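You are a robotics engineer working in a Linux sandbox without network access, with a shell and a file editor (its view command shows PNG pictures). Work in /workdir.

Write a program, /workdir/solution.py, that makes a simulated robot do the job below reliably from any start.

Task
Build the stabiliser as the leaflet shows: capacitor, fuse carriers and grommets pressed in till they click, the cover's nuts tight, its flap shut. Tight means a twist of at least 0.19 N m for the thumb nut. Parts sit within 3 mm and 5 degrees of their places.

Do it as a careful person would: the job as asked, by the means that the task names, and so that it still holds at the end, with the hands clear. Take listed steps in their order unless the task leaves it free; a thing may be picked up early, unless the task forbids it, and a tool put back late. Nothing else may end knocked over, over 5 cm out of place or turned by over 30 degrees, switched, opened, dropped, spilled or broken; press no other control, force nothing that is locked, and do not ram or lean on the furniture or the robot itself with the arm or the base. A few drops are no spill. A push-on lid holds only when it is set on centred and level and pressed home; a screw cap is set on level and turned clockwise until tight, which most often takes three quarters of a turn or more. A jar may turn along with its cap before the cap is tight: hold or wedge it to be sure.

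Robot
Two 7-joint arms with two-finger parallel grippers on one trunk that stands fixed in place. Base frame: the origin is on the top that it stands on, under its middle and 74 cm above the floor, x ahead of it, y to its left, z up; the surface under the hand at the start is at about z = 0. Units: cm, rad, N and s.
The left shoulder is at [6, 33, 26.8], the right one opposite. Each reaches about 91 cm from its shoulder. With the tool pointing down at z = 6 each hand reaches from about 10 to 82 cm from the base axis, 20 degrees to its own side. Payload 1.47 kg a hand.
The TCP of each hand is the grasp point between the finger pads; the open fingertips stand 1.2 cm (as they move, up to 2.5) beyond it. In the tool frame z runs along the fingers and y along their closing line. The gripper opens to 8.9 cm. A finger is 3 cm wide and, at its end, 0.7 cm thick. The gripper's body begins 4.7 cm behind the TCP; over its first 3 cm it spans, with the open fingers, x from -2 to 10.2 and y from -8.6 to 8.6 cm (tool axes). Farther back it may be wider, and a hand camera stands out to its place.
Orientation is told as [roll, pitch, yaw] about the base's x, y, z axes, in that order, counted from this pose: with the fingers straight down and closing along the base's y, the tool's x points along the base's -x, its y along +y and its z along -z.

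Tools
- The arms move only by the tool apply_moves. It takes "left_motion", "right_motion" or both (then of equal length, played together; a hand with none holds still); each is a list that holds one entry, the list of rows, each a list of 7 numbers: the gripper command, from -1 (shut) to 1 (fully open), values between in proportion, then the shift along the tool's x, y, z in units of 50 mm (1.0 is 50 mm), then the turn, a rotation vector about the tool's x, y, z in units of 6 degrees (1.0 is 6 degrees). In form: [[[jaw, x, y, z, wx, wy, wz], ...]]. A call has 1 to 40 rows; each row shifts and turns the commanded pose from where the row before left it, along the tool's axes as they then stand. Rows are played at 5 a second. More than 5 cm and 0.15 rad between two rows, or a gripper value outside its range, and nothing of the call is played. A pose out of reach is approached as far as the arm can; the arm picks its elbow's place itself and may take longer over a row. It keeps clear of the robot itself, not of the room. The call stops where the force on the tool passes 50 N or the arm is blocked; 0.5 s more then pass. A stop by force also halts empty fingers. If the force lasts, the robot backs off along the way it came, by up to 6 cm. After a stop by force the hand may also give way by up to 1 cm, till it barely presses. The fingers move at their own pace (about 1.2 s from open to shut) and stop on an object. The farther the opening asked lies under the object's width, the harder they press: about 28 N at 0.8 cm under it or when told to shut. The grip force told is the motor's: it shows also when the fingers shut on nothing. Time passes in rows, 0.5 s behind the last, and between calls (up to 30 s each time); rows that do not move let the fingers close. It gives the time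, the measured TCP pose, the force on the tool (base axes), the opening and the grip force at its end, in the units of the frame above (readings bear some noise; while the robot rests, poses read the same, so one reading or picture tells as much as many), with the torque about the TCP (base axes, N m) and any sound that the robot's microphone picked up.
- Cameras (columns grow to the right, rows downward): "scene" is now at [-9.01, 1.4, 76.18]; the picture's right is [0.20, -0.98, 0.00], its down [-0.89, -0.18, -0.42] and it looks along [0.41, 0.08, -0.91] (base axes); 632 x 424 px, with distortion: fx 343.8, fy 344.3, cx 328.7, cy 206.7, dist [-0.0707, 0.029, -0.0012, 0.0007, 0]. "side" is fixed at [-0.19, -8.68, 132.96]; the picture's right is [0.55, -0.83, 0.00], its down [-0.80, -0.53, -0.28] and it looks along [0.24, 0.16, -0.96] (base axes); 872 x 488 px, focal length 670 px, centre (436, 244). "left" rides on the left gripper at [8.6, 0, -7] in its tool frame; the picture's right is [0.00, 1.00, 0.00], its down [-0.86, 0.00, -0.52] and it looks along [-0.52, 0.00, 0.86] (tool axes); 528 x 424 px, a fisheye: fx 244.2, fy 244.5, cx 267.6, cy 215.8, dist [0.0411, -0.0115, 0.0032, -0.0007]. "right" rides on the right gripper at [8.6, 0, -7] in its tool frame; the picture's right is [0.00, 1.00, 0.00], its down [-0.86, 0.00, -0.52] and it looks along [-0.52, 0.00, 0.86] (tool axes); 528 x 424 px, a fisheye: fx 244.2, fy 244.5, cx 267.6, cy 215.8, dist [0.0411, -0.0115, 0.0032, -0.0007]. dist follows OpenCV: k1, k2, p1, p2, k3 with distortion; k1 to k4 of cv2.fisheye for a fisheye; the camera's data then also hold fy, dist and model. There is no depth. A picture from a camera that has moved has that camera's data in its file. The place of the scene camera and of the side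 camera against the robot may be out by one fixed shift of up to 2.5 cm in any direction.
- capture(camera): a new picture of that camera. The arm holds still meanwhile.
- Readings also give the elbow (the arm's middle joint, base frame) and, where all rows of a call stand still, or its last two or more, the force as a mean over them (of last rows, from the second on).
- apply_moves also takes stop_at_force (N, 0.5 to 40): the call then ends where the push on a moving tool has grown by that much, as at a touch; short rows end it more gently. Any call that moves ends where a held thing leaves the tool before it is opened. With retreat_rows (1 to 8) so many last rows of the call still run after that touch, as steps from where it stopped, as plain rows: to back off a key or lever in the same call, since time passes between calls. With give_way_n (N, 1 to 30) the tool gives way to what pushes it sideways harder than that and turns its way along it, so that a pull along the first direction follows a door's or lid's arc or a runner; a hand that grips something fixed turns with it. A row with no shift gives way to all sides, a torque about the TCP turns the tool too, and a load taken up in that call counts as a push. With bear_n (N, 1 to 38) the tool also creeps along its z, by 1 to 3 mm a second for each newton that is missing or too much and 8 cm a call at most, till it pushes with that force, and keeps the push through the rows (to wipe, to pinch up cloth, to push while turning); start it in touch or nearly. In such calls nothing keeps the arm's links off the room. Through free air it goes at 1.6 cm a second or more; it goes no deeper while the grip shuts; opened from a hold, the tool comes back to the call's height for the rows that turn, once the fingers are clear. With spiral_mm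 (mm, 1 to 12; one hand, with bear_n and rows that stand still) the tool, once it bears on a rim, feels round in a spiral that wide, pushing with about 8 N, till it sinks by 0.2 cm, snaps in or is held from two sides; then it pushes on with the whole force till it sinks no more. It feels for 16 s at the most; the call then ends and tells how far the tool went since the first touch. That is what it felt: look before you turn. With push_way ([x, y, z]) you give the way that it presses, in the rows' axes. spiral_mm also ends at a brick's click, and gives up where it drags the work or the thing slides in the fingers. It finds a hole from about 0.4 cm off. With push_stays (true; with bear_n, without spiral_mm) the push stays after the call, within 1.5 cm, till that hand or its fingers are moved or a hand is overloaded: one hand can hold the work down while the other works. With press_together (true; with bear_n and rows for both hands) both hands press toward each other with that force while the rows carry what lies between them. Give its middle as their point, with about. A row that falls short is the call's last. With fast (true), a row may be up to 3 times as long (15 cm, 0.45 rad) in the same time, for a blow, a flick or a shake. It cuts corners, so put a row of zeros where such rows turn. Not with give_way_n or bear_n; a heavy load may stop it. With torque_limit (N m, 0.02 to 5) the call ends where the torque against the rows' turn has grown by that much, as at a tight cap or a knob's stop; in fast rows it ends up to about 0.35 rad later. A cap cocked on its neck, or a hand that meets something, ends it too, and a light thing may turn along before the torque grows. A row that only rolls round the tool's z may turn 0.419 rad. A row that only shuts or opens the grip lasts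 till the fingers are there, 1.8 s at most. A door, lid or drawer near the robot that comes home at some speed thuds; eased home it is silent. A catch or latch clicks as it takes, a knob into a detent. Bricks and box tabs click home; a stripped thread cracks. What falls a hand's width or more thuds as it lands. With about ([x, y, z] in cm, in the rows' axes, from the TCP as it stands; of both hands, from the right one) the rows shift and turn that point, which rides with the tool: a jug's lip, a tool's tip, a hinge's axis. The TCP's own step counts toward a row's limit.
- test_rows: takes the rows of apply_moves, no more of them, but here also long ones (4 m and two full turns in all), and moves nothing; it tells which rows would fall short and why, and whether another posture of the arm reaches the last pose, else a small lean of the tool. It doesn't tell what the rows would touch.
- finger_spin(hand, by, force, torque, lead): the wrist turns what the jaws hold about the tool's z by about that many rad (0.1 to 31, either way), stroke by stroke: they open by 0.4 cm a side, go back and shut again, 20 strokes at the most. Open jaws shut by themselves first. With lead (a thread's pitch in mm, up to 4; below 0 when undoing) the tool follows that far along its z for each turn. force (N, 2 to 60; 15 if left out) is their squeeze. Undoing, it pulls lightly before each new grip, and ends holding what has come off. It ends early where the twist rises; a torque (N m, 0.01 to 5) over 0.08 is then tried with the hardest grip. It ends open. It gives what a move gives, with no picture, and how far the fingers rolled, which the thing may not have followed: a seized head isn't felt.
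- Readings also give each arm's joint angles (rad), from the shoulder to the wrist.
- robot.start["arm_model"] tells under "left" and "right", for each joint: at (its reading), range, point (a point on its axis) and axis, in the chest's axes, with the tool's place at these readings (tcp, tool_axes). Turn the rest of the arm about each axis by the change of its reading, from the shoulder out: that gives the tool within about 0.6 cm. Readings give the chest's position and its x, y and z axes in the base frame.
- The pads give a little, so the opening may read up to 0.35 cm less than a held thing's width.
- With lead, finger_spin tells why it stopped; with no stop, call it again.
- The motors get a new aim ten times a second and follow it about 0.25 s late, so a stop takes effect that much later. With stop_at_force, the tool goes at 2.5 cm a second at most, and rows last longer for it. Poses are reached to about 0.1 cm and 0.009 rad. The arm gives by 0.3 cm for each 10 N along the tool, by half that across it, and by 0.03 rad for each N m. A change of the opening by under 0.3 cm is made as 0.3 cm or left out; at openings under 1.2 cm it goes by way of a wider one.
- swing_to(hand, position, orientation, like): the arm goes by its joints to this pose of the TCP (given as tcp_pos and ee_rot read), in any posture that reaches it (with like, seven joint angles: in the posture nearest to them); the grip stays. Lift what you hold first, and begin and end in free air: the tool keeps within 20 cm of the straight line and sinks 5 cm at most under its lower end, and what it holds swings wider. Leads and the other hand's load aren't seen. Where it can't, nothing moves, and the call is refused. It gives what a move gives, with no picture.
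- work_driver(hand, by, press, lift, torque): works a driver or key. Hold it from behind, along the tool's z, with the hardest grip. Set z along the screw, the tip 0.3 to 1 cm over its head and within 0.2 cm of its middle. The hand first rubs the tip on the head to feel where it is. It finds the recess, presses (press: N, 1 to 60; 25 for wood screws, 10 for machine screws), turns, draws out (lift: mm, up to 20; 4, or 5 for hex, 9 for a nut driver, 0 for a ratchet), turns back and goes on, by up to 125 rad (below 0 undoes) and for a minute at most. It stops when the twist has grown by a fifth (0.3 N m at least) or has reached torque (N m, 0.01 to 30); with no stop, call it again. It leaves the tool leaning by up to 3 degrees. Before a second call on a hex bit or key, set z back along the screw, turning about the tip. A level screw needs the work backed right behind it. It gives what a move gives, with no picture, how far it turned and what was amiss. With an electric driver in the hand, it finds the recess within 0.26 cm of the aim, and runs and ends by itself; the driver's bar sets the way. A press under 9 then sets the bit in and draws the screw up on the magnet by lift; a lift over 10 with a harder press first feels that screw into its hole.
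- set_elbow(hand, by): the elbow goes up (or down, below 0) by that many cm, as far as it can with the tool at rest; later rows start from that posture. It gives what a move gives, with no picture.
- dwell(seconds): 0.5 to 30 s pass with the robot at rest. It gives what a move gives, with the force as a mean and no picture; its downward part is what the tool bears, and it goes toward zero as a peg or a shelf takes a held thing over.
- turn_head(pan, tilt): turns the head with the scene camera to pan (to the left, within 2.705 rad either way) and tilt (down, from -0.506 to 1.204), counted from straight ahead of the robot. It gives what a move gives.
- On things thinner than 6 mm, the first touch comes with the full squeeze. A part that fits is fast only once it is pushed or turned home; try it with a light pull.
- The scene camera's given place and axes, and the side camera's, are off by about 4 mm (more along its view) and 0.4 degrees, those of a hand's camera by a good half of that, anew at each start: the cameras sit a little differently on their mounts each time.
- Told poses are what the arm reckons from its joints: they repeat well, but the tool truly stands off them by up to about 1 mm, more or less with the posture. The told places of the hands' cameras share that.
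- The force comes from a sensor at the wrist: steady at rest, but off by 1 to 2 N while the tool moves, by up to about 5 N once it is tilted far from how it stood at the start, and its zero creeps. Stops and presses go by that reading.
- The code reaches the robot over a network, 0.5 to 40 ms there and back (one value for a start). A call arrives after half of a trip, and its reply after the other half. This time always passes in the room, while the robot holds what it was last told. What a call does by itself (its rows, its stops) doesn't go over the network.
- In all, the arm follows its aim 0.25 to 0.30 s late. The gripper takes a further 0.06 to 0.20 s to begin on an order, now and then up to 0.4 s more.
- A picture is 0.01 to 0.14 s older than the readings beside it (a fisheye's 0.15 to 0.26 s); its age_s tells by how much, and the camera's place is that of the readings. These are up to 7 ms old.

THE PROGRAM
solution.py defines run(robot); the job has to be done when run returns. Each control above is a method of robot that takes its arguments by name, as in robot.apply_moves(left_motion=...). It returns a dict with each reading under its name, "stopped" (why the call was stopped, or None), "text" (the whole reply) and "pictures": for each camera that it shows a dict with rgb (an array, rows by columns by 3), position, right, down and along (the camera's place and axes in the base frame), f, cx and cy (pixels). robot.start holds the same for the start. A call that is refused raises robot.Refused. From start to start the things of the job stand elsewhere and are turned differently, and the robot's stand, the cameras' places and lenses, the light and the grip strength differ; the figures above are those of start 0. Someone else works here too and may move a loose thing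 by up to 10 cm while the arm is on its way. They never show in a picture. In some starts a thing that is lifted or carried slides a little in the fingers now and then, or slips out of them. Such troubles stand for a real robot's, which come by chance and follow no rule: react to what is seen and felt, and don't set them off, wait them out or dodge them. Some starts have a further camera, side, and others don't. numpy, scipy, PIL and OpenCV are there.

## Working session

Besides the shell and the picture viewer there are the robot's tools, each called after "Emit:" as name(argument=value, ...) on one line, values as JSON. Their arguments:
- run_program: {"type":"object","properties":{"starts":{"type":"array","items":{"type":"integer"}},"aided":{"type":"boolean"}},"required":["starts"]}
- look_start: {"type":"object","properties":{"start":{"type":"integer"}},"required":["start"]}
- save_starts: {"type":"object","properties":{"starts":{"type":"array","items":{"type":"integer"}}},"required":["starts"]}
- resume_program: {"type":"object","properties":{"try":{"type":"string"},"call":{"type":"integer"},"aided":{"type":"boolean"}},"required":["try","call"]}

Start 0 reads:
time_s: 0.0
left_tcp_pos: [40.46, 38.26, 34.03]
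left_ee_rot: [0.0, 0.0, 0.002]
left_force: [0.0, 0.0, 0.0]
left_wrist_torque: [0.0, 0.0, 0.0]
left_gripper_width: 8.89
left_gripper_force: 0.1
left_joint angles: [-0.944, -0.557, 0.588, 2.129, 0.298, 1.494, 2.69]
left_elbow: [1.5, 21.8, 53.99]
right_tcp_pos: [38.92, 3.88, 29.08]
right_ee_rot: [0.0, 0.0, 0.002]
right_force: [0.0, 0.0, 0.0]
right_wrist_torque: [0.0, 0.0, 0.0]
right_gripper_width: 8.89
right_gripper_force: 0.2
right_joint angles: [0.757, 0.052, 0.087, 1.799, -0.005, 1.29, -2.299]
right_elbow: [10.61, -28.01, 55.8]
chest position: [0.0, 0.0, 26.81]
chest axes: [[1.0, 0.0004, 0.0], [-0.0004, 1.0, 0.0], [0.0, 0.0, 1.0]]
head pan, tilt: [0.199, 1.14]
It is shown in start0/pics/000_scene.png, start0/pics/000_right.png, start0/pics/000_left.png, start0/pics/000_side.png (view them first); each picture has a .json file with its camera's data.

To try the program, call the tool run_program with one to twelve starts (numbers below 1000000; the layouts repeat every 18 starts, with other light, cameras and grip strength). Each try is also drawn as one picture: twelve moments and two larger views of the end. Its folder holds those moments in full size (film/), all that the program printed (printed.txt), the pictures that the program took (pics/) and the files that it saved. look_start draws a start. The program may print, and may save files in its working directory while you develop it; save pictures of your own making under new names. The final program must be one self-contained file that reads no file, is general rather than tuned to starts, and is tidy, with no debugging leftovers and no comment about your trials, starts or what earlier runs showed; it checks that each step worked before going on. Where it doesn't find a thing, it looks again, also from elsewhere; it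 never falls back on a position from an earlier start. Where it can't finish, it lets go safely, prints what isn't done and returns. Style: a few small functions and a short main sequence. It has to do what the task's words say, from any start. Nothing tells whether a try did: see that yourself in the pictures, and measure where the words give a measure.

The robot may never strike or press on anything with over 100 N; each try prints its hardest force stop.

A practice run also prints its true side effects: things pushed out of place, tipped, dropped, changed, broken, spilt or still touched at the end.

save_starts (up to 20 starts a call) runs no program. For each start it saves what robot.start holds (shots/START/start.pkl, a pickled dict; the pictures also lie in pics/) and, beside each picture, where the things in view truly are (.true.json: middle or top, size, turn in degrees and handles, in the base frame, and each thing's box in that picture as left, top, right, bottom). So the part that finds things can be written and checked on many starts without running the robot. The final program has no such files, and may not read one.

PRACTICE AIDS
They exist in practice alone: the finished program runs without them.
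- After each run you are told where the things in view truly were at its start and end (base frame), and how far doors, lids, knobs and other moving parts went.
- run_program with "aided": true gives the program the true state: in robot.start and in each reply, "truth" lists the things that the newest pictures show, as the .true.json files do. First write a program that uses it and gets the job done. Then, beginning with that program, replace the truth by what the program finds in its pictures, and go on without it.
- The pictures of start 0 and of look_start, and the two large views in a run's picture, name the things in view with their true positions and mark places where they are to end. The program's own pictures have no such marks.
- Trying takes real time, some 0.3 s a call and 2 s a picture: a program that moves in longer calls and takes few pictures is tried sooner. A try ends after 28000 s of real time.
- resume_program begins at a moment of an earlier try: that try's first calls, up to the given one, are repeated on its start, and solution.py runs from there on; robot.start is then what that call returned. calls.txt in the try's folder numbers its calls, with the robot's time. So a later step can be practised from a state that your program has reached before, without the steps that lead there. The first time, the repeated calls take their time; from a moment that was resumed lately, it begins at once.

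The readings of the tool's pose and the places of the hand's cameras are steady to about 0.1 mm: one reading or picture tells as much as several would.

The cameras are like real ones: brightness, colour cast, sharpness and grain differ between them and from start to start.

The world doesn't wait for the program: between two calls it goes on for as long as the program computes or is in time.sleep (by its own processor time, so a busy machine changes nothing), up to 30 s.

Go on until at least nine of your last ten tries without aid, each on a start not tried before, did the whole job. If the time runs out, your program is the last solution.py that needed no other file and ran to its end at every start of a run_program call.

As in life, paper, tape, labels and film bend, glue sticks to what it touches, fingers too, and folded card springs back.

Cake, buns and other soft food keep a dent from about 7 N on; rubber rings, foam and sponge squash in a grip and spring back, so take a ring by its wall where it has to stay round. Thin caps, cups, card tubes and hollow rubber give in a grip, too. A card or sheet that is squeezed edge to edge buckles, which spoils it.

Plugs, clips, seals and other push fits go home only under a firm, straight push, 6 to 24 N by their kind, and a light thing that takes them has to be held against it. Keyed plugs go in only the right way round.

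```bash
cd /workdir; ls -laR . | head -60; nproc; free -g; python3 -c "import cv2, scipy, numpy; print(cv2.__version__, scipy.__version__, numpy.__version__)"
```

```text
.:
total 16
drwxr-xr-x  4 agent agent 4096 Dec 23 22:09 .
drwxr-xr-x 22 root  root  4096 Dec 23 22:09 ..
drwxr-xr-x  2 agent agent 4096 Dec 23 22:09 pics
drwxr-xr-x  3 agent agent 4096 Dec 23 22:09 start0

./pics:
total 8
drwxr-xr-x 2 agent agent 4096 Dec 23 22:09 .
drwxr-xr-x 4 agent agent 4096 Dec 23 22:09 ..

./start0:
total 12
drwxr-xr-x 3 agent agent 4096 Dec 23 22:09 .
drwxr-xr-x 4 agent agent 4096 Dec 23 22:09 ..
drwxr-xr-x 2 agent agent 4096 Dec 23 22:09 pics

./start0/pics:
total 1752
drwxr-xr-x 2 agent agent   4096 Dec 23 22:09 .
drwxr-xr-x 3 agent agent   4096 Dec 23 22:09 ..
-rw-r--r-- 1 agent agent    265 Jan  1  1970 000_left.json
-rw-r--r-- 1 agent agent 286528 Jan  1  1970 000_left.png
-rw-r--r-- 1 agent agent    268 Jan  1  1970 000_right.json
-rw-r--r-- 1 agent agent 348658 Jan  1  1970 000_right.png
-rw-r--r-- 1 agent agent    271 Jan  1  1970 000_scene.json
-rw-r--r-- 1 agent agent 443462 Jan  1  1970 000_scene.png
-rw-r--r-- 1 agent agent    196 Jan  1  1970 000_side.json
-rw-r--r-- 1 agent agent 683309 Jan  1  1970 000_side.png
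2
               total        used        free      shared  buff/cache   available
Mem:               3           0           3           0           0           3
Swap:              0           0           0
4.12.0 1.16.1 2.3.5
```

View /workdir/start0/pics/000_scene.png

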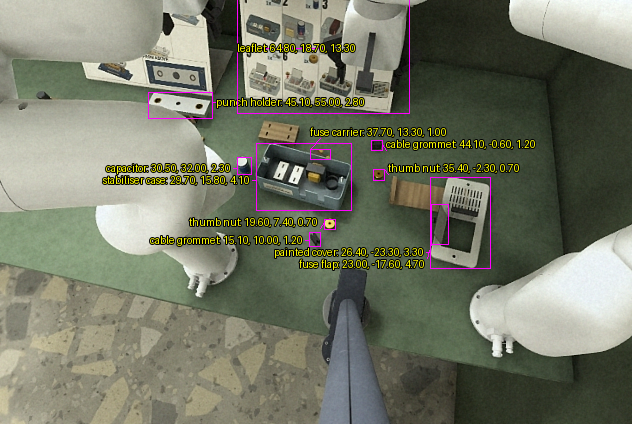

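View /workdir/start0/pics/000_right.png

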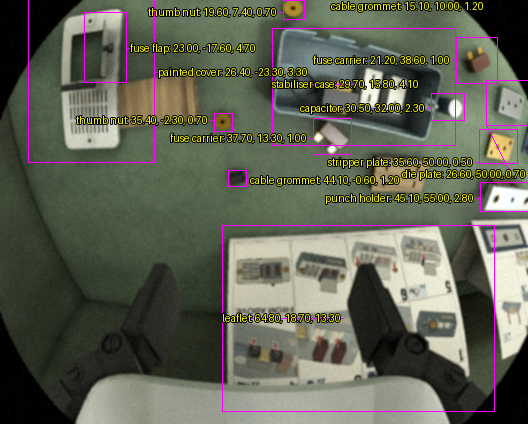

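View /workdir/start0/pics/000_left.png

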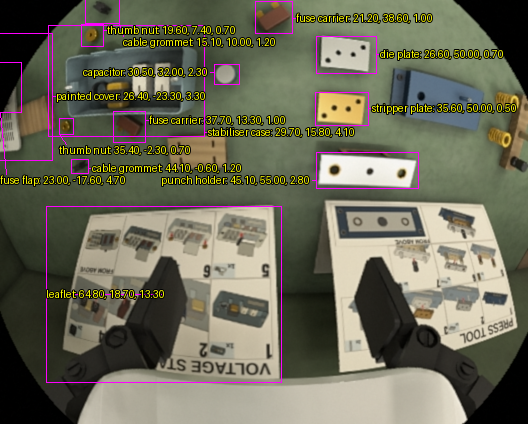

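View /workdir/start0/pics/000_side.png

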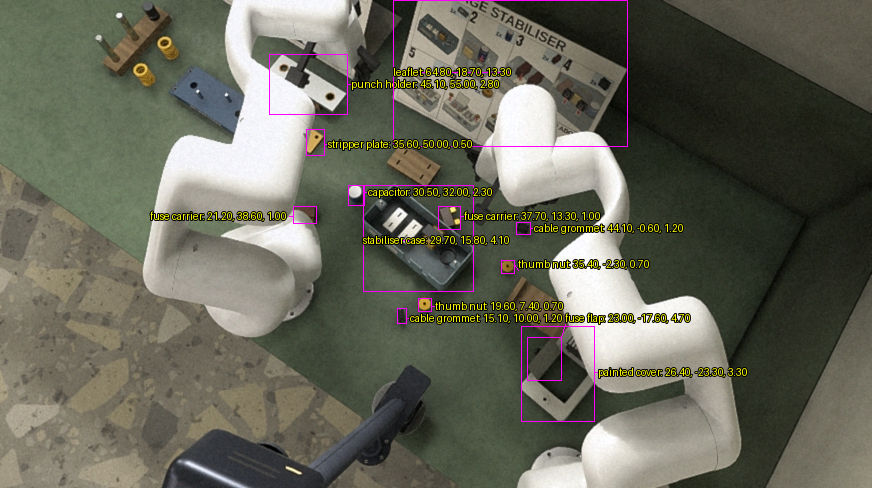

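Emit:
save_starts(starts=[0,1,2,3,4,5,6,7,8,9,10,11,12,13,14,15,16,17])

```text
shots/0: start.pkl, pics/000_scene.true.json, pics/000_right.true.json, pics/000_left.true.json, pics/000_side.true.json
shots/1: start.pkl, pics/000_scene.true.json, pics/000_right.true.json, pics/000_left.true.json, pics/000_side.true.json
shots/2: start.pkl, pics/000_scene.true.json, pics/000_right.true.json, pics/000_left.true.json, pics/000_side.true.json
shots/3: start.pkl, pics/000_scene.true.json, pics/000_right.true.json, pics/000_left.true.json, pics/000_side.true.json
shots/4: start.pkl, pics/000_scene.true.json, pics/000_right.true.json, pics/000_left.true.json, pics/000_side.true.json
shots/5: start.pkl, pics/000_scene.true.json, pics/000_right.true.json, pics/000_left.true.json, pics/000_side.true.json
shots/6: start.pkl, pics/000_scene.true.json, pics/000_right.true.json, pics/000_left.true.json, pics/000_side.true.json
shots/7: start.pkl, pics/000_scene.true.json, pics/000_right.true.json, pics/000_left.true.json, pics/000_side.true.json
shots/8: start.pkl, pics/000_scene.true.json, pics/000_right.true.json, pics/000_left.true.json, pics/000_side.true.json
shots/9: start.pkl, pics/000_scene.true.json, pics/000_right.true.json, pics/000_left.true.json, pics/000_side.true.json
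shots/10: start.pkl, pics/000_scene.true.json, pics/000_right.true.json, pics/000_left.true.json, pics/000_side.true.json
shots/11: start.pkl, pics/000_scene.true.json, pics/000_right.true.json, pics/000_left.true.json, pics/000_side.true.json
shots/12: start.pkl, pics/000_scene.true.json, pics/000_right.true.json, pics/000_left.true.json, pics/000_side.true.json
shots/13: start.pkl, pics/000_scene.true.json, pics/000_right.true.json, pics/000_left.true.json, pics/000_side.true.json
shots/14: start.pkl, pics/000_scene.true.json, pics/000_right.true.json, pics/000_left.true.json, pics/000_side.true.json
shots/15: start.pkl, pics/000_scene.true.json, pics/000_right.true.json, pics/000_left.true.json, pics/000_side.true.json
shots/16: start.pkl, pics/000_scene.true.json, pics/000_right.true.json, pics/000_left.true.json, pics/000_side.true.json
shots/17: start.pkl, pics/000_scene.true.json, pics/000_right.true.json, pics/000_left.true.json, pics/000_side.true.json
```

```bash
cd /workdir; cat start0/pics/*.json; ls -R shots | head -40; cat shots/0/pics/*scene*.true.json
```

```text
{"position": [31.88, 38.24, 40.98], "right": [-0.0009, 1.0, 0.0001], "down": [0.856, 0.0007, 0.517], "along": [0.517, 0.0006, -0.856], "f": 244.2, "cx": 267.6, "cy": 215.8, "fy": 244.5, "dist": [0.0411, -0.0115, 0.0032, -0.0007], "model": "fisheye", "age_s": 0.236}{"position": [30.36, 3.84, 36.18], "right": [-0.0013, 1.0, 0.0003], "down": [0.8561, 0.0009, 0.5167], "along": [0.5167, 0.0009, -0.8561], "f": 244.2, "cx": 267.6, "cy": 215.8, "fy": 244.5, "dist": [0.0411, -0.0115, 0.0032, -0.0007], "model": "fisheye", "age_s": 0.196}{"position": [-9.01, 1.4, 76.18], "right": [0.1972, -0.9804, 0.0], "down": [-0.8908, -0.1792, -0.4177], "along": [0.4095, 0.0824, -0.9086], "f": 343.8, "cx": 328.7, "cy":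 206.7, "fy": 344.3, "dist": [-0.0707, 0.029, -0.0012, 0.0007, 0], "model": "radial", "age_s": 0.087}{"position": [-0.19, -8.68, 132.96], "right": [0.5539, -0.8326, 0.0], "down": [-0.7981, -0.5309, -0.2848], "along": [0.2371, 0.1577, -0.9586], "f": 670.4, "cx": 436.0, "cy": 244.0, "age_s": 0.081}shots:
0
1
10
11
12
13
14
15
16
17
2
3
4
5
6
7
8
9

shots/0:
pics
start.pkl

shots/0/pics:
000_left.json
000_left.png
000_left.true.json
000_right.json
000_right.png
000_right.true.json
000_scene.json
000_scene.png
000_scene.true.json
000_side.json
000_side.png
000_side.true.json

shots/1:
pics
{"time_s": 0.0, "things": [{"name": "stabiliser case", "centre": [29.7, 15.8, 4.1], "size": [21.4, 10.0, 8.2], "yaw": -96.0, "tilt": 0, "foot_top_z": [0.0, 8.2], "box": [256, 143, 351, 210]}, {"name": "painted cover", "centre": [26.4, -23.3, 3.3], "size": [10.5, 22.0, 4.2], "yaw": -98.0, "tilt": 9, "foot_top_z": [0.0, 6.6], "box": [430, 177, 490, 268]}, {"name": "capacitor", "centre": [30.5, 32.0, 2.3], "size": [2.8, 2.8, 4.5], "yaw": -99.0, "tilt": 0, "foot_top_z": [0.0, 4.5], "box": [237, 157, 251, 174]}, {"name": "fuse carrier", "centre": [21.2, 38.6, 1.0], "size": [2.0, 4.6, 3.5], "yaw": -146.0, "tilt": 90, "foot_top_z": [0.0, 2.0]}, {"name": "fuse carrier", "centre": [37.7, 13.3, 1.0], "size": [2.0, 4.6, 3.5], "yaw": -37.0, "tilt": 90, "foot_top_z": [0.0, 2.0], "box": [310, 149, 330, 159]}, {"name": "cable grommet", "centre": [15.1, 10.0, 1.2], "size": [2.4, 1.3, 2.4], "yaw": 45.0, "tilt": 0, "foot_top_z": [0.0, 2.4], "box": [309, 232, 320, 246]}, {"name": "cable grommet", "centre": [44.1, -0.6, 1.2], "size": [2.4, 1.3, 2.4], "yaw": -75.0, "tilt": 0, "foot_top_z": [0.0, 2.4], "box": [371, 140, 382, 150]}, {"name": "thumb nut", "centre": [35.4, -2.3, 0.7], "size": [2.5, 2.5, 1.4], "yaw":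 5.0, "tilt": 0, "foot_top_z": [0.0, 1.4], "box": [373, 169, 384, 180]}, {"name": "thumb nut", "centre": [19.6, 7.4, 0.7], "size": [2.5, 2.5, 1.4], "yaw": -75.0, "tilt": 0, "foot_top_z": [0.0, 1.4], "box": [324, 219, 335, 229]}, {"name": "punch holder", "centre": [45.1, 55.0, 2.8], "size": [17.2, 5.0, 4.0], "yaw": -90.0, "tilt": 0, "foot_top_z": [0.8, 4.8], "box": [148, 92, 212, 118]}, {"name": "leaflet", "centre": [64.8, 18.7, 13.3], "size": [42.0, 19.3, 26.5], "yaw": -87.0, "tilt": 0, "foot_top_z": [0.0, 26.5], "box": [237, -19, 409, 113]}, {"name": "stripper plate", "centre": [35.6, 50.0, 0.5], "size": [7.8, 4.8, 1.0], "yaw": -90.0, "tilt": 0, "foot_top_z": [0.0, 1.0]}, {"name": "fuse flap", "centre": [23.0, -17.6, 4.7], "handles": [[23.2, -16.0, 5.5]], "moves": "turns", "axis": [-0.99, 0.13, -0.04], "pivot": [22.9, -19.6, 1.4], "now": 112.6, "shut_open": [0.0, 110.0], "box": [431, 204, 448, 244]}, {"name": "die plate", "centre": [26.6, 50.0, 0.7], "size": [7.8, 4.8, 1.4], "yaw": -90.0, "tilt": 0, "foot_top_z": [0.0, 1.4]}]}
```

```bash
cd /workdir; mkdir -p tools; cat > tools/truth.py <<'E'
import json,glob,sys,pickle
for s in range(18):
    seen={}
    for f in glob.glob(f'shots/{s}/pics/*.true.json'):
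        for t in json.load(open(f))['things']:
            seen[(t['name'],tuple(t['centre']))]=t
    st=pickle.load(open(f'shots/{s}/start.pkl','rb'))
    print('==',s,list(st['pictures']),st['left_tcp_pos'],st['right_tcp_pos'])
    for k in sorted(seen):
        t=seen[k]
        print('  ',t['name'],t['centre'],t.get('size',''),t.get('yaw',''),t.get('tilt',''),t.get('now',''), t.get('pivot',''))
E
python3 tools/truth.py | head -150; python3 -c "
import pickle
s=pickle.load(open('shots/0/start.pkl','rb'))
for k,v in s.items():
    if k!='pictures': print(k,v)
print({k:(v if k!='rgb' else v.shape) for k,v in s['pictures']['left'].items()})
"
```

```text
== 0 ['scene', 'right', 'left', 'side'] [40.46, 38.26, 34.03] [38.92, 3.88, 29.08]
   cable grommet [15.1, 10.0, 1.2] [2.4, 1.3, 2.4] 45.0 0  
   cable grommet [44.1, -0.6, 1.2] [2.4, 1.3, 2.4] -75.0 0  
   capacitor [30.5, 32.0, 2.3] [2.8, 2.8, 4.5] -99.0 0  
   die plate [26.6, 50.0, 0.7] [7.8, 4.8, 1.4] -90.0 0  
   fuse carrier [21.2, 38.6, 1.0] [2.0, 4.6, 3.5] -146.0 90  
   fuse carrier [37.7, 13.3, 1.0] [2.0, 4.6, 3.5] -37.0 90  
   fuse flap [23.0, -17.6, 4.7]    112.6 [22.9, -19.6, 1.4]
   leaflet [64.8, 18.7, 13.3] [42.0, 19.3, 26.5] -87.0 0  
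   painted cover [26.4, -23.3, 3.3] [10.5, 22.0, 4.2] -98.0 9  
   punch holder [45.1, 55.0, 2.8] [17.2, 5.0, 4.0] -90.0 0  
   stabiliser case [29.7, 15.8, 4.1] [21.4, 10.0, 8.2] -96.0 0  
   stripper plate [35.6, 50.0, 0.5] [7.8, 4.8, 1.0] -90.0 0  
   thumb nut [19.6, 7.4, 0.7] [2.5, 2.5, 1.4] -75.0 0  
   thumb nut [35.4, -2.3, 0.7] [2.5, 2.5, 1.4] 5.0 0  
== 1 ['scene', 'right', 'left', 'side'] [41.09, 38.96, 25.83] [45.99, 5.27, 26.87]
   cable grommet [6.2, 19.9, 1.2] [2.4, 1.3, 2.4] 73.0 0  
   cable grommet [42.3, 40.4, 1.2] [2.4, 1.3, 2.4] 170.0 0  
   capacitor [31.6, 33.3, 2.3] [2.8, 2.8, 4.5] -72.0 0  
   die plate [26.6, 50.0, 0.7] [7.8, 4.8, 1.4] -90.0 0  
   fuse carrier [36.7, 4.9, 1.0] [2.0, 4.6, 3.5] -4.0 90  
   fuse carrier [43.1, 8.2, 1.0] [2.0, 4.6, 3.5] 51.0 90  
   fuse flap [53.6, -29.0, 4.4]    114.1 [52.4, -27.9, 0.9]
   leaflet [62.5, 70.0, 13.3] [42.0, 19.3, 26.5] -90.0 0  
   leaflet [64.7, 13.9, 13.3] [42.0, 19.3, 26.5] -89.0 0  
   painted cover [47.2, -28.6, 2.1] [10.5, 22.0, 4.2] 139.0 0  
   punch holder [45.1, 55.0, 2.8] [17.2, 5.0, 4.0] -90.0 0  
   stabiliser case [25.0, 11.9, 4.1] [21.4, 10.0, 8.2] 56.0 0  
   stripper plate [35.6, 50.0, 0.5] [7.8, 4.8, 1.0] -90.0 0  
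   thumb nut [43.0, -3.8, 0.7] [2.5, 2.5, 1.4] -87.0 0  
   thumb nut [51.7, -2.3, 0.7] [2.5, 2.5, 1.4] -95.0 0  
== 2 ['scene', 'right', 'left', 'side'] [42.36, 18.65, 29.7] [37.12, -12.57, 34.52]
   cable grommet [39.6, 32.4, 1.2] [2.4, 1.3, 2.4] 33.0 0  
   cable grommet [41.4, -6.3, 1.2] [2.4, 1.3, 2.4] 157.0 0  
   capacitor [28.6, 10.7, 2.3] [2.8, 2.8, 4.5] -139.0 0  
   die plate [26.6, 40.0, 0.7] [7.8, 4.8, 1.4] -90.0 0  
   fuse carrier [22.2, 23.8, 1.0] [2.0, 4.6, 3.5] 136.0 90  
   fuse carrier [41.0, 21.1, 2.4] [2.0, 4.6, 3.5] -78.0 5  
   fuse flap [48.7, -39.8, 4.4]    114.1 [47.2, -40.4, 0.9]
   leaflet [61.2, 13.5, 13.3] [42.0, 19.3, 26.5] -94.0 0  
   painted cover [45.6, -45.4, 2.1] [10.5, 22.0, 4.2] -158.0 0  
   punch holder [45.1, 45.0, 2.8] [17.2, 5.0, 4.0] -90.0 0  
   stabiliser case [23.5, -5.2, 4.1] [21.4, 10.0, 8.2] 144.0 0  
   stripper plate [35.6, 40.0, 0.5] [7.8, 4.8, 1.0] -90.0 0  
   thumb nut [40.4, -16.0, 0.7] [2.5, 2.5, 1.4] 9.0 0  
   thumb nut [50.1, -19.3, 0.7] [2.5, 2.5, 1.4] 38.0 0  
== 3 ['scene', 'right', 'left', 'side'] [42.98, 35.87, 29.58] [38.96, -4.56, 29.2]
   cable grommet [30.7, 18.2, 1.2] [2.4, 1.3, 2.4] 54.0 0  
   cable grommet [34.7, 41.5, 1.2] [2.4, 1.3, 2.4] 119.0 0  
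   capacitor [32.8, 8.0, 2.3] [2.8, 2.8, 4.5] -139.0 0  
   die plate [16.6, 50.0, 0.7] [7.8, 4.8, 1.4] -90.0 0  
   fuse carrier [8.6, 8.8, 1.0] [2.0, 4.6, 3.5] -47.0 90  
   fuse carrier [8.6, 21.7, 1.0] [2.0, 4.6, 3.5] 160.0 90  
   fuse flap [34.2, -34.3, 4.4]    114.1 [32.9, -33.4, 0.9]
   leaflet [52.4, 70.0, 13.3] [42.0, 19.3, 26.5] -90.0 0  
   leaflet [53.4, 16.9, 13.3] [42.0, 19.3, 26.5] -89.0 0  
   painted cover [27.8, -34.6, 2.1] [10.5, 22.0, 4.2] 144.0 0  
   punch holder [35.1, 55.0, 2.8] [17.2, 5.0, 4.0] -90.0 0  
   stabiliser case [20.9, 13.0, 4.1] [21.4, 10.0, 8.2] -89.0 0  
   stripper plate [25.6, 50.0, 0.5] [7.8, 4.8, 1.0] -90.0 0  
   thumb nut [30.1, -8.6, 0.7] [2.5, 2.5, 1.4] -153.0 0  
   thumb nut [36.1, -17.1, 0.7] [2.5, 2.5, 1.4] 41.0 0  
== 4 ['scene', 'right', 'left', 'side'] [40.36, 51.69, 36.49] [38.92, 4.42, 31.89]
   cable grommet [20.8, 27.7, 1.2] [2.4, 1.3, 2.4] 51.0 0  
   cable grommet [44.7, 34.9, 1.2] [2.4, 1.3, 2.4] -104.0 0  
   capacitor [27.9, 33.4, 2.3] [2.8, 2.8, 4.5] -177.0 0  
   die plate [26.6, 50.0, 0.7] [7.8, 4.8, 1.4] -90.0 0  
   fuse carrier [34.3, 31.8, 1.0] [2.0, 4.6, 3.5] 0.0 90  
   fuse carrier [42.4, -4.1, 1.0] [2.0, 4.6, 3.5] -77.0 90  
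   leaflet [62.4, 70.0, 13.3] [42.0, 19.3, 26.5] -90.0 0  
   leaflet [64.4, 19.0, 13.3] [42.0, 19.3, 26.5] -91.0 0  
   painted cover [45.4, -29.9, 2.1] [10.5, 22.0, 4.2] 52.0 0  
   punch holder [45.1, 55.0, 2.8] [17.2, 5.0, 4.0] -90.0 0  
   stabiliser case [32.3, 5.6, 4.1] [21.4, 10.0, 8.2] 4.0 0  
   stripper plate [35.6, 50.0, 0.5] [7.8, 4.8, 1.0] -90.0 0  
   thumb nut [37.4, -13.9, 0.7] [2.5, 2.5, 1.4] 108.0 0  
   thumb nut [43.8, -15.3, 0.7] [2.5, 2.5, 1.4] 62.0 0  
== 5 ['scene', 'right', 'left', 'side'] [37.87, 10.14, 30.45] [33.69, -19.92, 34.66]
   cable grommet [33.4, -3.9, 1.2] [2.4, 1.3, 2.4] -4.0 0  
   cable grommet [44.5, -1.9, 1.2] [2.4, 1.3, 2.4] -75.0 0  
   capacitor [36.4, -13.3, 2.3] [2.8, 2.8, 4.5] -68.0 0  
   die plate [21.6, 35.0, 0.7] [7.8, 4.8, 1.4] -90.0 0  
   fuse carrier [24.3, 18.8, 1.0] [2.0, 4.6, 3.5] 4.0 90  
   fuse carrier [35.9, -0.8, 1.0] [2.0, 4.6, 3.5] -105.0 90  
   fuse flap [41.8, -28.7, 5.9]    105.7 [41.2, -28.8, 2.0]
   leaflet [59.7, 6.5, 13.3] [42.0, 19.3, 26.5] -94.0 0  
   painted cover [38.4, -33.3, 2.8] [10.5, 22.0, 4.2] -171.0 8  
   punch holder [40.1, 40.0, 2.8] [17.2, 5.0, 4.0] -90.0 0  
   stabiliser case [6.5, 14.9, 4.1] [21.4, 10.0, 8.2] -164.0 0  
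   stripper plate [30.6, 35.0, 0.5] [7.8, 4.8, 1.0] -90.0 0  
   thumb nut [21.5, -45.7, 0.7] [2.5, 2.5, 1.4] 156.0 0  
   thumb nut [43.0, -31.3, 0.7] [2.5, 2.5, 1.4] 147.0 0  
== 6 ['scene', 'right', 'left', 'side'] [46.18, -2.62, 35.83] [36.45, -47.48, 36.24]
   cable grommet [25.6, 5.7, 1.2] [2.4, 1.3, 2.4] 6.0 0  
   cable grommet [48.7, -5.8, 1.2] [2.4, 1.3, 2.4] 10.0 0  
   capacitor [37.4, -17.7, 2.3] [2.8, 2.8, 4.5] -82.0 0  
   fuse carrier [15.3, -2.4, 1.0] [2.0, 4.6, 3.5] -120.0 90  
   fuse carrier [28.3, 8.7, 1.0] [2.0, 4.6, 3.5] 122.0 90  
   fuse flap [16.3, -42.8, 4.6]    112.8 [15.7, -44.3, 1.1]
   leaflet [63.4, -15.2, 13.3] [42.0, 19.3, 26.5] -96.0 0  
   painted cover [18.0, -49.0, 2.4] [10.5, 22.0, 4.2] -114.0 1  
   punch holder [45.1, 25.0, 2.8] [17.2, 5.0, 4.0] -90.0 0  
   stabiliser case [16.6, -16.2, 4.1] [21.4, 10.0, 8.2] 10.0 0  
   stripper plate [35.6, 20.0, 0.5] [7.8, 4.8, 1.0] -90.0 0  
   thumb nut [26.4, -60.3, 0.7] [2.5, 2.5, 1.4] 99.0 0  
   thumb nut [57.4, -46.1, 0.7] [2.5, 2.5, 1.4] -76.0 0  
== 7 ['scene', 'right', 'left', 'side'] [36.83, 28.07, 32.58] [37.89, -9.92, 30.93]
   cable grommet [17.0, 21.6, 1.2] [2.4, 1.3, 2.4] -102.0 0  
   cable grommet [34.8, 27.1, 1.2] [2.4, 1.3, 2.4] -28.0 0  
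   capacitor [16.4, 11.5, 2.3] [2.8, 2.8, 4.5] -85.0 0  
   die plate [26.6, 45.0, 0.7] [7.8, 4.8, 1.4] -90.0 0  
   fuse carrier [24.7, 29.6, 1.0] [2.0, 4.6, 3.5] -75.0 90  
   fuse carrier [27.9, 14.5, 1.0] [2.0, 4.6, 3.5] -129.0 90  
   fuse flap [51.5, -38.4, 4.4]    114.1 [51.4, -36.8, 0.9]
   leaflet [63.2, 7.5, 13.3] [42.0, 19.3, 26.5] -86.0 0  
   painted cover [47.3, -33.5, 2.1] [10.5, 22.0, 4.2] 92.0 0  
   punch holder [45.1, 50.0, 2.8] [17.2, 5.0, 4.0] -90.0 0  
   stabiliser case [31.2, 0.5, 4.1] [21.4, 10.0, 8.2] -102.0 0  
   stripper plate [35.6, 45.0, 0.5] [7.8, 4.8, 1.0] -90.0 0  
   thumb nut [44.3, -9.8, 0.7] [2.5, 2.5, 1.4] 75.0 0  
   thumb nut [47.2, -15.2, 0.7] [2.5, 2.5, 1.4] 37.0 0  
== 8 ['scene', 'right', 'left', 'side'] [37.57, 11.0, 31.23] [39.97, -23.26, 28.5]
   cable grommet [29.0, 14.9, 1.2] [2.4, 1.3, 2.4] 129.0 0  
   cable grommet [43.0, 30.3, 1.2] [2.4, 1.3, 2.4] -134.0 0  
   capacitor [13.5, -11.7, 2.3] [2.8, 2.8, 4.5] -85.0 0  
   die plate [26.6, 40.0, 0.7] [7.8, 4.8, 1.4] -90.0 0  
   fuse carrier [34.7, -13.2, 1.0] [2.0, 4.6, 3.5] 13.0 90  
   fuse carrier [36.3, 14.0, 1.0] [2.0, 4.6, 3.5] 9.0 90  
   fuse flap [54.4, -46.6, 4.4]    114.1 [55.5, -45.4, 0.9]
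   leaflet [60.5, 10.9, 13.3] [42.0, 19.3, 26.5] -92.0 0  
   painted cover [54.9, -40.2, 2.1] [10.5, 22.0, 4.2] 47.0 0  
   punch holder [45.1, 45.0, 2.8] [17.2, 5.0, 4.0] -90.0 0  
   stabiliser case [24.3, 1.1, 4.1] [21.4, 10.0, 8.2] -10.0 0  
   stripper plate [35.6, 40.0, 0.5] [7.8, 4.8, 1.0] -90.0 0  
   thumb nut [43.4, -15.1, 0.7] [2.5, 2.5, 1.4] 150.0 0  
   thumb nut [58.0, -33.2, 0.7] [2.5, 2.5, 1.4] -171.0 0  
== 9 ['scene', 'right', 'left', 'side'] [41.63, 20.18, 26.32] [43.43, -16.0, 28.53]
   cable grommet [25.1, 24.0, 1.2] [2.4, 1.3, 2.4] 86.0 0  
   cable grommet [46.7, -1.3, 1.2] [2.4, 1.3, 2.4] 34.0 0  
   capacitor [21.1, 17.0, 2.3] [2.8, 2.8, 4.5] -44.0 0  
   die plate [26.6, 40.0, 0.7] [7.8, 4.8, 1.4] -90.0 0  
   fuse carrier [34.8, 8.5, 1.8] [2.0, 4.6, 3.5] 18.0 180  
   fuse carrier [36.8, 3.4, 1.0] [2.0, 4.6, 3.5] -170.0 90  
   fuse flap [42.5, -36.9, 4.4]    115.0 [42.6, -38.6, 0.9]
   leaflet [67.1, 4.8, 13.3] [42.0, 19.3, 26.5] -93.0 0  
   painted cover [46.9, -41.6, 2.1] [10.5, 22.0, 4.2] -85.0 0  
   punch holder [45.1, 45.0, 2.8] [17.2, 5.0, 4.0] -90.0 0  
   stabiliser case [24.0, -0.1, 4.1] [21.4, 10.0, 8.2] -118.0 0  
   stripper plate [35.6, 40.0, 0.5] [7.8, 4.8, 1.0] -90.0 0  
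   thumb nut [39.5, -12.5, 0.7] [2.5, 2.5, 1.4] -146.0 0  
stopped None
text time_s: 0.0
left_tcp_pos: [40.46, 38.26, 34.03]
left_ee_rot: [0.0, 0.0, 0.002]
left_force: [0.0, 0.0, 0.0]
left_wrist_torque: [0.0, 0.0, 0.0]
left_gripper_width: 8.89
left_gripper_force: 0.1
left_joint angles: [-0.944, -0.557, 0.588, 2.129, 0.298, 1.494, 2.69]
left_elbow: [1.5, 21.8, 53.99]
right_tcp_pos: [38.92, 3.88, 29.08]
right_ee_rot: [0.0, 0.0, 0.002]
right_force: [0.0, 0.0, 0.0]
right_wrist_torque: [0.0, 0.0, 0.0]
right_gripper_width: 8.89
right_gripper_force: 0.2
right_joint angles: [0.757, 0.052, 0.087, 1.799, -0.005, 1.29, -2.299]
right_elbow: [10.61, -28.01, 55.8]
chest position: [0.0, 0.0, 26.81]
chest axes: [[1.0, 0.0004, 0.0], [-0.0004, 1.0, 0.0], [0.0, 0.0, 1.0]]
head pan, tilt: [0.199, 1.14]
time_s 0.0
left_tcp_pos [40.46, 38.26, 34.03]
left_ee_rot [0.0, 0.0, 0.002]
left_force [0.0, 0.0, 0.0]
left_wrist_torque [0.0, 0.0, 0.0]
left_gripper_width 8.89
left_gripper_force 0.1
left_joint angles [-0.944, -0.557, 0.588, 2.129, 0.298, 1.494, 2.69]
left_elbow [1.5, 21.8, 53.99]
right_tcp_pos [38.92, 3.88, 29.08]
right_ee_rot [0.0, 0.0, 0.002]
right_force [0.0, 0.0, 0.0]
right_wrist_torque [0.0, 0.0, 0.0]
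right_gripper_width 8.89
right_gripper_force 0.2
right_joint angles [0.757, 0.052, 0.087, 1.799, -0.005, 1.29, -2.299]
right_elbow [10.61, -28.01, 55.8]
chest position [0.0, 0.0, 26.81]
chest axes [[1.0, 0.0004, 0.0], [-0.0004, 1.0, 0.0], [0.0, 0.0, 1.0]]
head pan, tilt [0.199, 1.14]
arm_model {'left': {'at': [-0.94422, -0.55624, 0.58748, 2.12983, 0.2981, 1.49313, 2.68885], 'range': [[-3.05433, 3.05433], [-2.02458, 2.05949], [-3.05433, 3.05433], [-0.05236, 3.15905], [-3.05433, 3.05433], [-1.65806, 3.10669], [-3.05433, 3.05433]], 'point': [[6.0, 33.0, 0.0], [6.0, 33.0, 0.0], [-3.07, 20.47, 24.89], [1.46, 21.77, 27.19], [33.67, 34.93, 31.91], [33.67, 34.93, 31.91], [40.5, 38.26, 22.21]], 'axis': [[0.0, 0.0, -1.0], [-0.81, 0.5864, 0.0], [0.3097, 0.4277, -0.8492], [-0.3982, 0.8694, 0.2927], [-0.8962, -0.4367, 0.0779], [-0.438, 0.899, -0.0002], [0.0002, 0.0003, 1.0]], 'slides': [False, False, False, False, False, False, False], 'tcp': [40.5, 38.25, 7.23], 'tool_axes': [[-1.0, -0.0007, 0.0002], [-0.0007, 1.0, -0.0003], [-0.0002, -0.0003, -1.0]]}, 'right': {'at': [0.7566, 0.05253, 0.08762, 1.79891, -0.00436, 1.2905, -2.2979], 'range': [[-3.05433, 3.05433], [-2.02458, 2.05949], [-3.05433, 3.05433], [-0.05236, 3.15905], [-3.05433, 3.05433], [-1.65806, 3.10669], [-3.05433, 3.05433]], 'point': [[6.0, -33.0, 0.0], [6.0, -33.0, 0.0], [7.12, -31.94, 29.26], [10.6, -28.02, 28.99], [33.89, -1.82, 26.95], [33.89, -1.82, 26.95], [38.93, 3.87, 17.25]], 'axis': [[0.0, 0.0, 1.0], [-0.6865, 0.7272, 0.0], [0.0382, 0.036, 0.9986], [-0.7473, 0.6644, 0.0046], [0.6375, 0.719, -0.2768], [-0.7482, 0.6635, 0.0004], [-0.0004, 0.0001, -1.0]], 'slides': [False, False, False, False, False, False, False], 'tcp': [38.92, 3.87, 2.27], 'tool_axes': [[-1.0, -0.0016, 0.0004], [-0.0016, 1.0, 0.0001], [-0.0004,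 0.0001, -1.0]]}}
{'position': array([31.88, 38.24, 40.98]), 'right': array([-9.e-04,  1.e+00,  1.e-04]), 'down': array([8.56e-01, 7.00e-04, 5.17e-01]), 'along': array([ 5.17e-01,  6.00e-04, -8.56e-01]), 'f': 244.2, 'cx': 267.6, 'cy': 215.8, 'fy': 244.5, 'dist': array([ 0.0411, -0.0115,  0.0032, -0.0007]), 'model': 'fisheye', 'age_s': 0.236, 'rgb': (424, 528, 3)}
```

```bash
cd /workdir; python3 tools/truth.py | grep -v -e plate -e punch | sed -n '/== 9/,$p'; cat > tools/montage.py <<'E'
import sys,cv2,numpy as np
def montage(files,out,cols=3,scale=1.0,labels=None):
    ims=[cv2.imread(f) if isinstance(f,str) else f for f in files]
    ims=[cv2.resize(i,None,fx=scale,fy=scale,interpolation=cv2.INTER_CUBIC if scale>1 else cv2.INTER_AREA) for i in ims]
    h=max(i.shape[0] for i in ims); w=max(i.shape[1] for i in ims)
    rows=(len(ims)+cols-1)//cols
    M=np.zeros((rows*h,cols*w,3),np.uint8)
    for k,i in enumerate(ims):
        r,c=divmod(k,cols); M[r*h:r*h+i.shape[0],c*w:c*w+i.shape[1]]=i
        lab=labels[k] if labels else (files[k] if isinstance(files[k],str) else str(k))
        cv2.putText(M,lab[-34:],(c*w+3,r*h+14),0,0.45,(0,255,255),1)
    cv2.imwrite(out,M)
if __name__=='__main__':
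    montage(sys.argv[4:],sys.argv[1],int(sys.argv[2]),float(sys.argv[3]))
E
mkdir -p v; python3 tools/montage.py v/m.png 3 1 shots/{0,1,2,3,4,5,6,7,8}/pics/000_scene.png;  python3 tools/montage.py v/m2.png 3 1 shots/{9,10,11,12,13,14,15,16,17}/pics/000_scene.png
```

```text
== 9 ['scene', 'right', 'left', 'side'] [41.63, 20.18, 26.32] [43.43, -16.0, 28.53]
   cable grommet [25.1, 24.0, 1.2] [2.4, 1.3, 2.4] 86.0 0  
   cable grommet [46.7, -1.3, 1.2] [2.4, 1.3, 2.4] 34.0 0  
   capacitor [21.1, 17.0, 2.3] [2.8, 2.8, 4.5] -44.0 0  
   fuse carrier [34.8, 8.5, 1.8] [2.0, 4.6, 3.5] 18.0 180  
   fuse carrier [36.8, 3.4, 1.0] [2.0, 4.6, 3.5] -170.0 90  
   fuse flap [42.5, -36.9, 4.4]    115.0 [42.6, -38.6, 0.9]
   leaflet [67.1, 4.8, 13.3] [42.0, 19.3, 26.5] -93.0 0  
   painted cover [46.9, -41.6, 2.1] [10.5, 22.0, 4.2] -85.0 0  
   stabiliser case [24.0, -0.1, 4.1] [21.4, 10.0, 8.2] -118.0 0  
   thumb nut [39.5, -12.5, 0.7] [2.5, 2.5, 1.4] -146.0 0  
   thumb nut [44.5, -40.2, 0.7] [2.5, 2.5, 1.4] 142.0 0  
== 10 ['scene', 'right', 'left', 'side'] [36.72, 13.58, 31.12] [42.67, -18.08, 30.69]
   cable grommet [37.6, 21.4, 1.2] [2.4, 1.3, 2.4] 109.0 0  
   cable grommet [43.2, -11.9, 1.2] [2.4, 1.3, 2.4] -1.0 0  
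   capacitor [24.0, 15.6, 2.3] [2.8, 2.8, 4.5] -36.0 0  
   fuse carrier [44.2, -18.7, 1.0] [2.0, 4.6, 3.5] -138.0 90  
   fuse carrier [47.8, -14.5, 1.0] [2.0, 4.6, 3.5] 102.0 90  
   fuse flap [25.0, -33.9, 4.7]    115.0 [24.1, -35.7, 1.4]
   leaflet [64.1, -11.7, 13.3] [42.0, 19.3, 26.5] -88.0 0  
   painted cover [25.7, -40.5, 3.1] [10.5, 22.0, 4.2] -123.0 6  
   stabiliser case [22.4, -5.9, 4.1] [21.4, 10.0, 8.2] 42.0 0  
   thumb nut [38.0, -10.2, 0.7] [2.5, 2.5, 1.4] 167.0 0  
   thumb nut [43.9, -27.9, 0.7] [2.5, 2.5, 1.4] 108.0 0  
== 11 ['scene', 'right', 'left', 'side'] [37.06, 12.72, 35.81] [36.22, -14.92, 34.92]
   cable grommet [16.1, 4.3, 1.2] [2.4, 1.3, 2.4] 103.0 0  
   cable grommet [17.9, -0.1, 1.2] [2.4, 1.3, 2.4] 138.0 0  
   capacitor [19.8, 14.5, 2.3] [2.8, 2.8, 4.5] 110.0 0  
   fuse carrier [21.1, -8.0, 1.0] [2.0, 4.6, 3.5] -175.0 90  
   fuse carrier [30.7, -8.5, 1.0] [2.0, 4.6, 3.5] -2.0 90  
   fuse flap [35.3, -45.4, 4.8]    115.0 [36.5, -43.9, 1.4]
   leaflet [59.2, 3.8, 13.3] [42.0, 19.3, 26.5] -88.0 0  
   painted cover [35.9, -38.8, 3.1] [10.5, 22.0, 4.2] 47.0 5  
   stabiliser case [31.9, 8.6, 4.1] [21.4, 10.0, 8.2] 81.0 0  
   thumb nut [43.2, -19.7, 0.7] [2.5, 2.5, 1.4] -7.0 0  
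   thumb nut [44.0, -10.8, 0.7] [2.5, 2.5, 1.4] 22.0 0  
== 12 ['scene', 'right', 'left', 'side'] [40.48, 22.36, 32.81] [52.97, -9.8, 26.03]
   cable grommet [18.9, 14.4, 1.2] [2.4, 1.3, 2.4] 131.0 0  
   cable grommet [32.6, -8.4, 1.2] [2.4, 1.3, 2.4] -80.0 0  
   capacitor [42.2, 1.5, 2.3] [2.8, 2.8, 4.5] -19.0 0  
   fuse carrier [40.5, 24.6, 1.0] [2.0, 4.6, 3.5] -108.0 90  
   fuse carrier [51.3, 22.3, 1.0] [2.0, 4.6, 3.5] -16.0 90  
   fuse flap [36.0, -36.1, 6.1]    109.9 [35.7, -35.1, 2.3]
   leaflet [66.8, 6.2, 13.3] [42.0, 19.3, 26.5] -86.0 0  
   painted cover [31.1, -32.5, 3.3] [10.5, 22.0, 4.2] 102.0 6  
   stabiliser case [32.5, 6.6, 4.1] [21.4, 10.0, 8.2] -97.0 0  
   thumb nut [41.2, -13.0, 0.7] [2.5, 2.5, 1.4] 99.0 0  
   thumb nut [47.8, 5.0, 0.7] [2.5, 2.5, 1.4] 32.0 0  
== 13 ['scene', 'right', 'left', 'side'] [40.64, 33.0, 25.61] [38.85, -5.33, 29.57]
   cable grommet [23.8, 29.2, 1.2] [2.4, 1.3, 2.4] 14.0 0  
   cable grommet [30.3, 37.7, 1.2] [2.4, 1.3, 2.4] 75.0 0  
   capacitor [28.4, 29.9, 2.3] [2.8, 2.8, 4.5] 170.0 0  
   fuse carrier [34.9, -11.2, 1.0] [2.0, 4.6, 3.5] -160.0 90  
   fuse carrier [38.3, -3.2, 1.0] [2.0, 4.6, 3.5] 19.0 90  
   fuse flap [21.6, -27.9, 5.8]    110.7 [23.0, -28.1, 2.1]
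   leaflet [57.5, 65.0, 13.3] [42.0, 19.3, 26.5] -90.0 0  
   leaflet [58.7, 4.4, 13.3] [42.0, 19.3, 26.5] -93.0 0  
   painted cover [26.4, -24.0, 3.2] [10.5, 22.0, 4.2] 1.0 3  
   stabiliser case [19.2, 6.7, 4.1] [21.4, 10.0, 8.2] 103.0 0  
   thumb nut [36.9, 7.8, 0.7] [2.5, 2.5, 1.4] -29.0 0  
   thumb nut [43.1, -42.6, 0.7] [2.5, 2.5, 1.4] 124.0 0  
== 14 ['scene', 'right', 'left', 'side'] [37.92, 9.68, 35.46] [34.26, -18.93, 34.29]
   cable grommet [25.7, 9.5, 1.2] [2.4, 1.3, 2.4] 164.0 0  
   cable grommet [32.4, 5.1, 1.2] [2.4, 1.3, 2.4] 140.0 0  
   capacitor [37.3, 5.8, 2.3] [2.8, 2.8, 4.5] -100.0 0  
   fuse carrier [16.7, 10.1, 1.0] [2.0, 4.6, 3.5] 13.0 90  
   fuse carrier [45.0, 32.5, 1.0] [2.0, 4.6, 3.5] 46.0 90  
   fuse flap [37.3, -43.3, 4.4]    115.0 [37.2, -41.1, 1.2]
   leaflet [60.7, -1.5, 13.3] [42.0, 19.3, 26.5] -92.0 0  
   painted cover [33.1, -38.1, 2.9] [10.5, 22.0, 4.2] 92.0 9  
   stabiliser case [20.4, -11.1, 4.1] [21.4, 10.0, 8.2] 4.0 0  
   thumb nut [43.6, -10.6, 0.7] [2.5, 2.5, 1.4] -23.0 0  
   thumb nut [49.2, -26.1, 0.7] [2.5, 2.5, 1.4] -33.0 0  
== 15 ['scene', 'right', 'left', 'side'] [33.65, 20.03, 35.55] [37.19, -12.25, 31.58]
   cable grommet [10.5, -3.0, 1.2] [2.4, 1.3, 2.4] 143.0 0  
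   cable grommet [17.9, 16.3, 1.2] [2.4, 1.3, 2.4] 76.0 0  
   capacitor [35.4, 9.2, 2.3] [2.8, 2.8, 4.5] 113.0 0  
   fuse carrier [36.4, 18.9, 1.0] [2.0, 4.6, 3.5] -136.0 90  
   fuse carrier [38.5, 30.8, 1.0] [2.0, 4.6, 3.5] -109.0 90  
   fuse flap [35.1, -22.4, 4.9]    115.0 [34.5, -24.1, 1.4]
   leaflet [61.4, -8.0, 13.3] [42.0, 19.3, 26.5] -90.0 0  
   painted cover [37.3, -28.5, 2.5] [10.5, 22.0, 4.2] -108.0 2  
   stabiliser case [24.1, 0.0, 4.1] [21.4, 10.0, 8.2] -89.0 0  
   thumb nut [43.3, 1.7, 0.7] [2.5, 2.5, 1.4] 75.0 0  
   thumb nut [46.6, -15.9, 0.7] [2.5, 2.5, 1.4] 74.0 0  
== 16 ['scene', 'right', 'left', 'side'] [38.4, 7.92, 36.14] [37.66, -26.92, 36.09]
   cable grommet [38.4, 19.1, 1.2] [2.4, 1.3, 2.4] -87.0 0  
   cable grommet [48.2, -20.6, 1.2] [2.4, 1.3, 2.4] -63.0 0  
   capacitor [26.2, 2.1, 2.3] [2.8, 2.8, 4.5] 155.0 0  
   fuse carrier [16.3, 14.8, 1.0] [2.0, 4.6, 3.5] 18.0 90  
   fuse carrier [29.9, 16.1, 1.0] [2.0, 4.6, 3.5] -79.0 90  
   fuse flap [30.5, -43.4, 5.0]    115.0 [30.7, -41.7, 1.5]
   leaflet [65.0, -9.4, 13.3] [42.0, 19.3, 26.5] -83.0 0  
   painted cover [26.9, -38.1, 2.6] [10.5, 22.0, 4.2] 86.0 2  
   stabiliser case [24.8, -12.5, 4.1] [21.4, 10.0, 8.2] -14.0 0  
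   thumb nut [43.9, -22.4, 0.7] [2.5, 2.5, 1.4] 14.0 0  
   thumb nut [46.0, -43.0, 0.7] [2.5, 2.5, 1.4] -61.0 0  
== 17 ['scene', 'right', 'left', 'side'] [38.49, 6.88, 36.43] [39.65, -23.85, 31.92]
   cable grommet [11.9, 0.9, 1.2] [2.4, 1.3, 2.4] 128.0 0  
   cable grommet [35.4, 5.3, 1.2] [2.4, 1.3, 2.4] -49.0 0  
   capacitor [25.8, 3.3, 2.3] [2.8, 2.8, 4.5] 39.0 0  
   fuse carrier [3.9, 23.9, 1.0] [2.0, 4.6, 3.5] 90.0 90  
   fuse carrier [25.1, -9.4, 1.0] [2.0, 4.6, 3.5] -43.0 90  
   fuse flap [36.7, -48.3, 4.4]    115.0 [36.0, -46.3, 1.1]
   leaflet [56.1, 0.9, 13.3] [42.0, 19.3, 26.5] -96.0 0  
   painted cover [31.2, -44.5, 2.8] [10.5, 22.0, 4.2] 108.0 8  
   stabiliser case [34.8, -12.6, 4.1] [21.4, 10.0, 8.2] -92.0 0  
   thumb nut [0.8, -18.7, 0.7] [2.5, 2.5, 1.4] 101.0 0  
   thumb nut [28.8, -39.0, 0.7] [2.5, 2.5, 1.4] 162.0 0  
```

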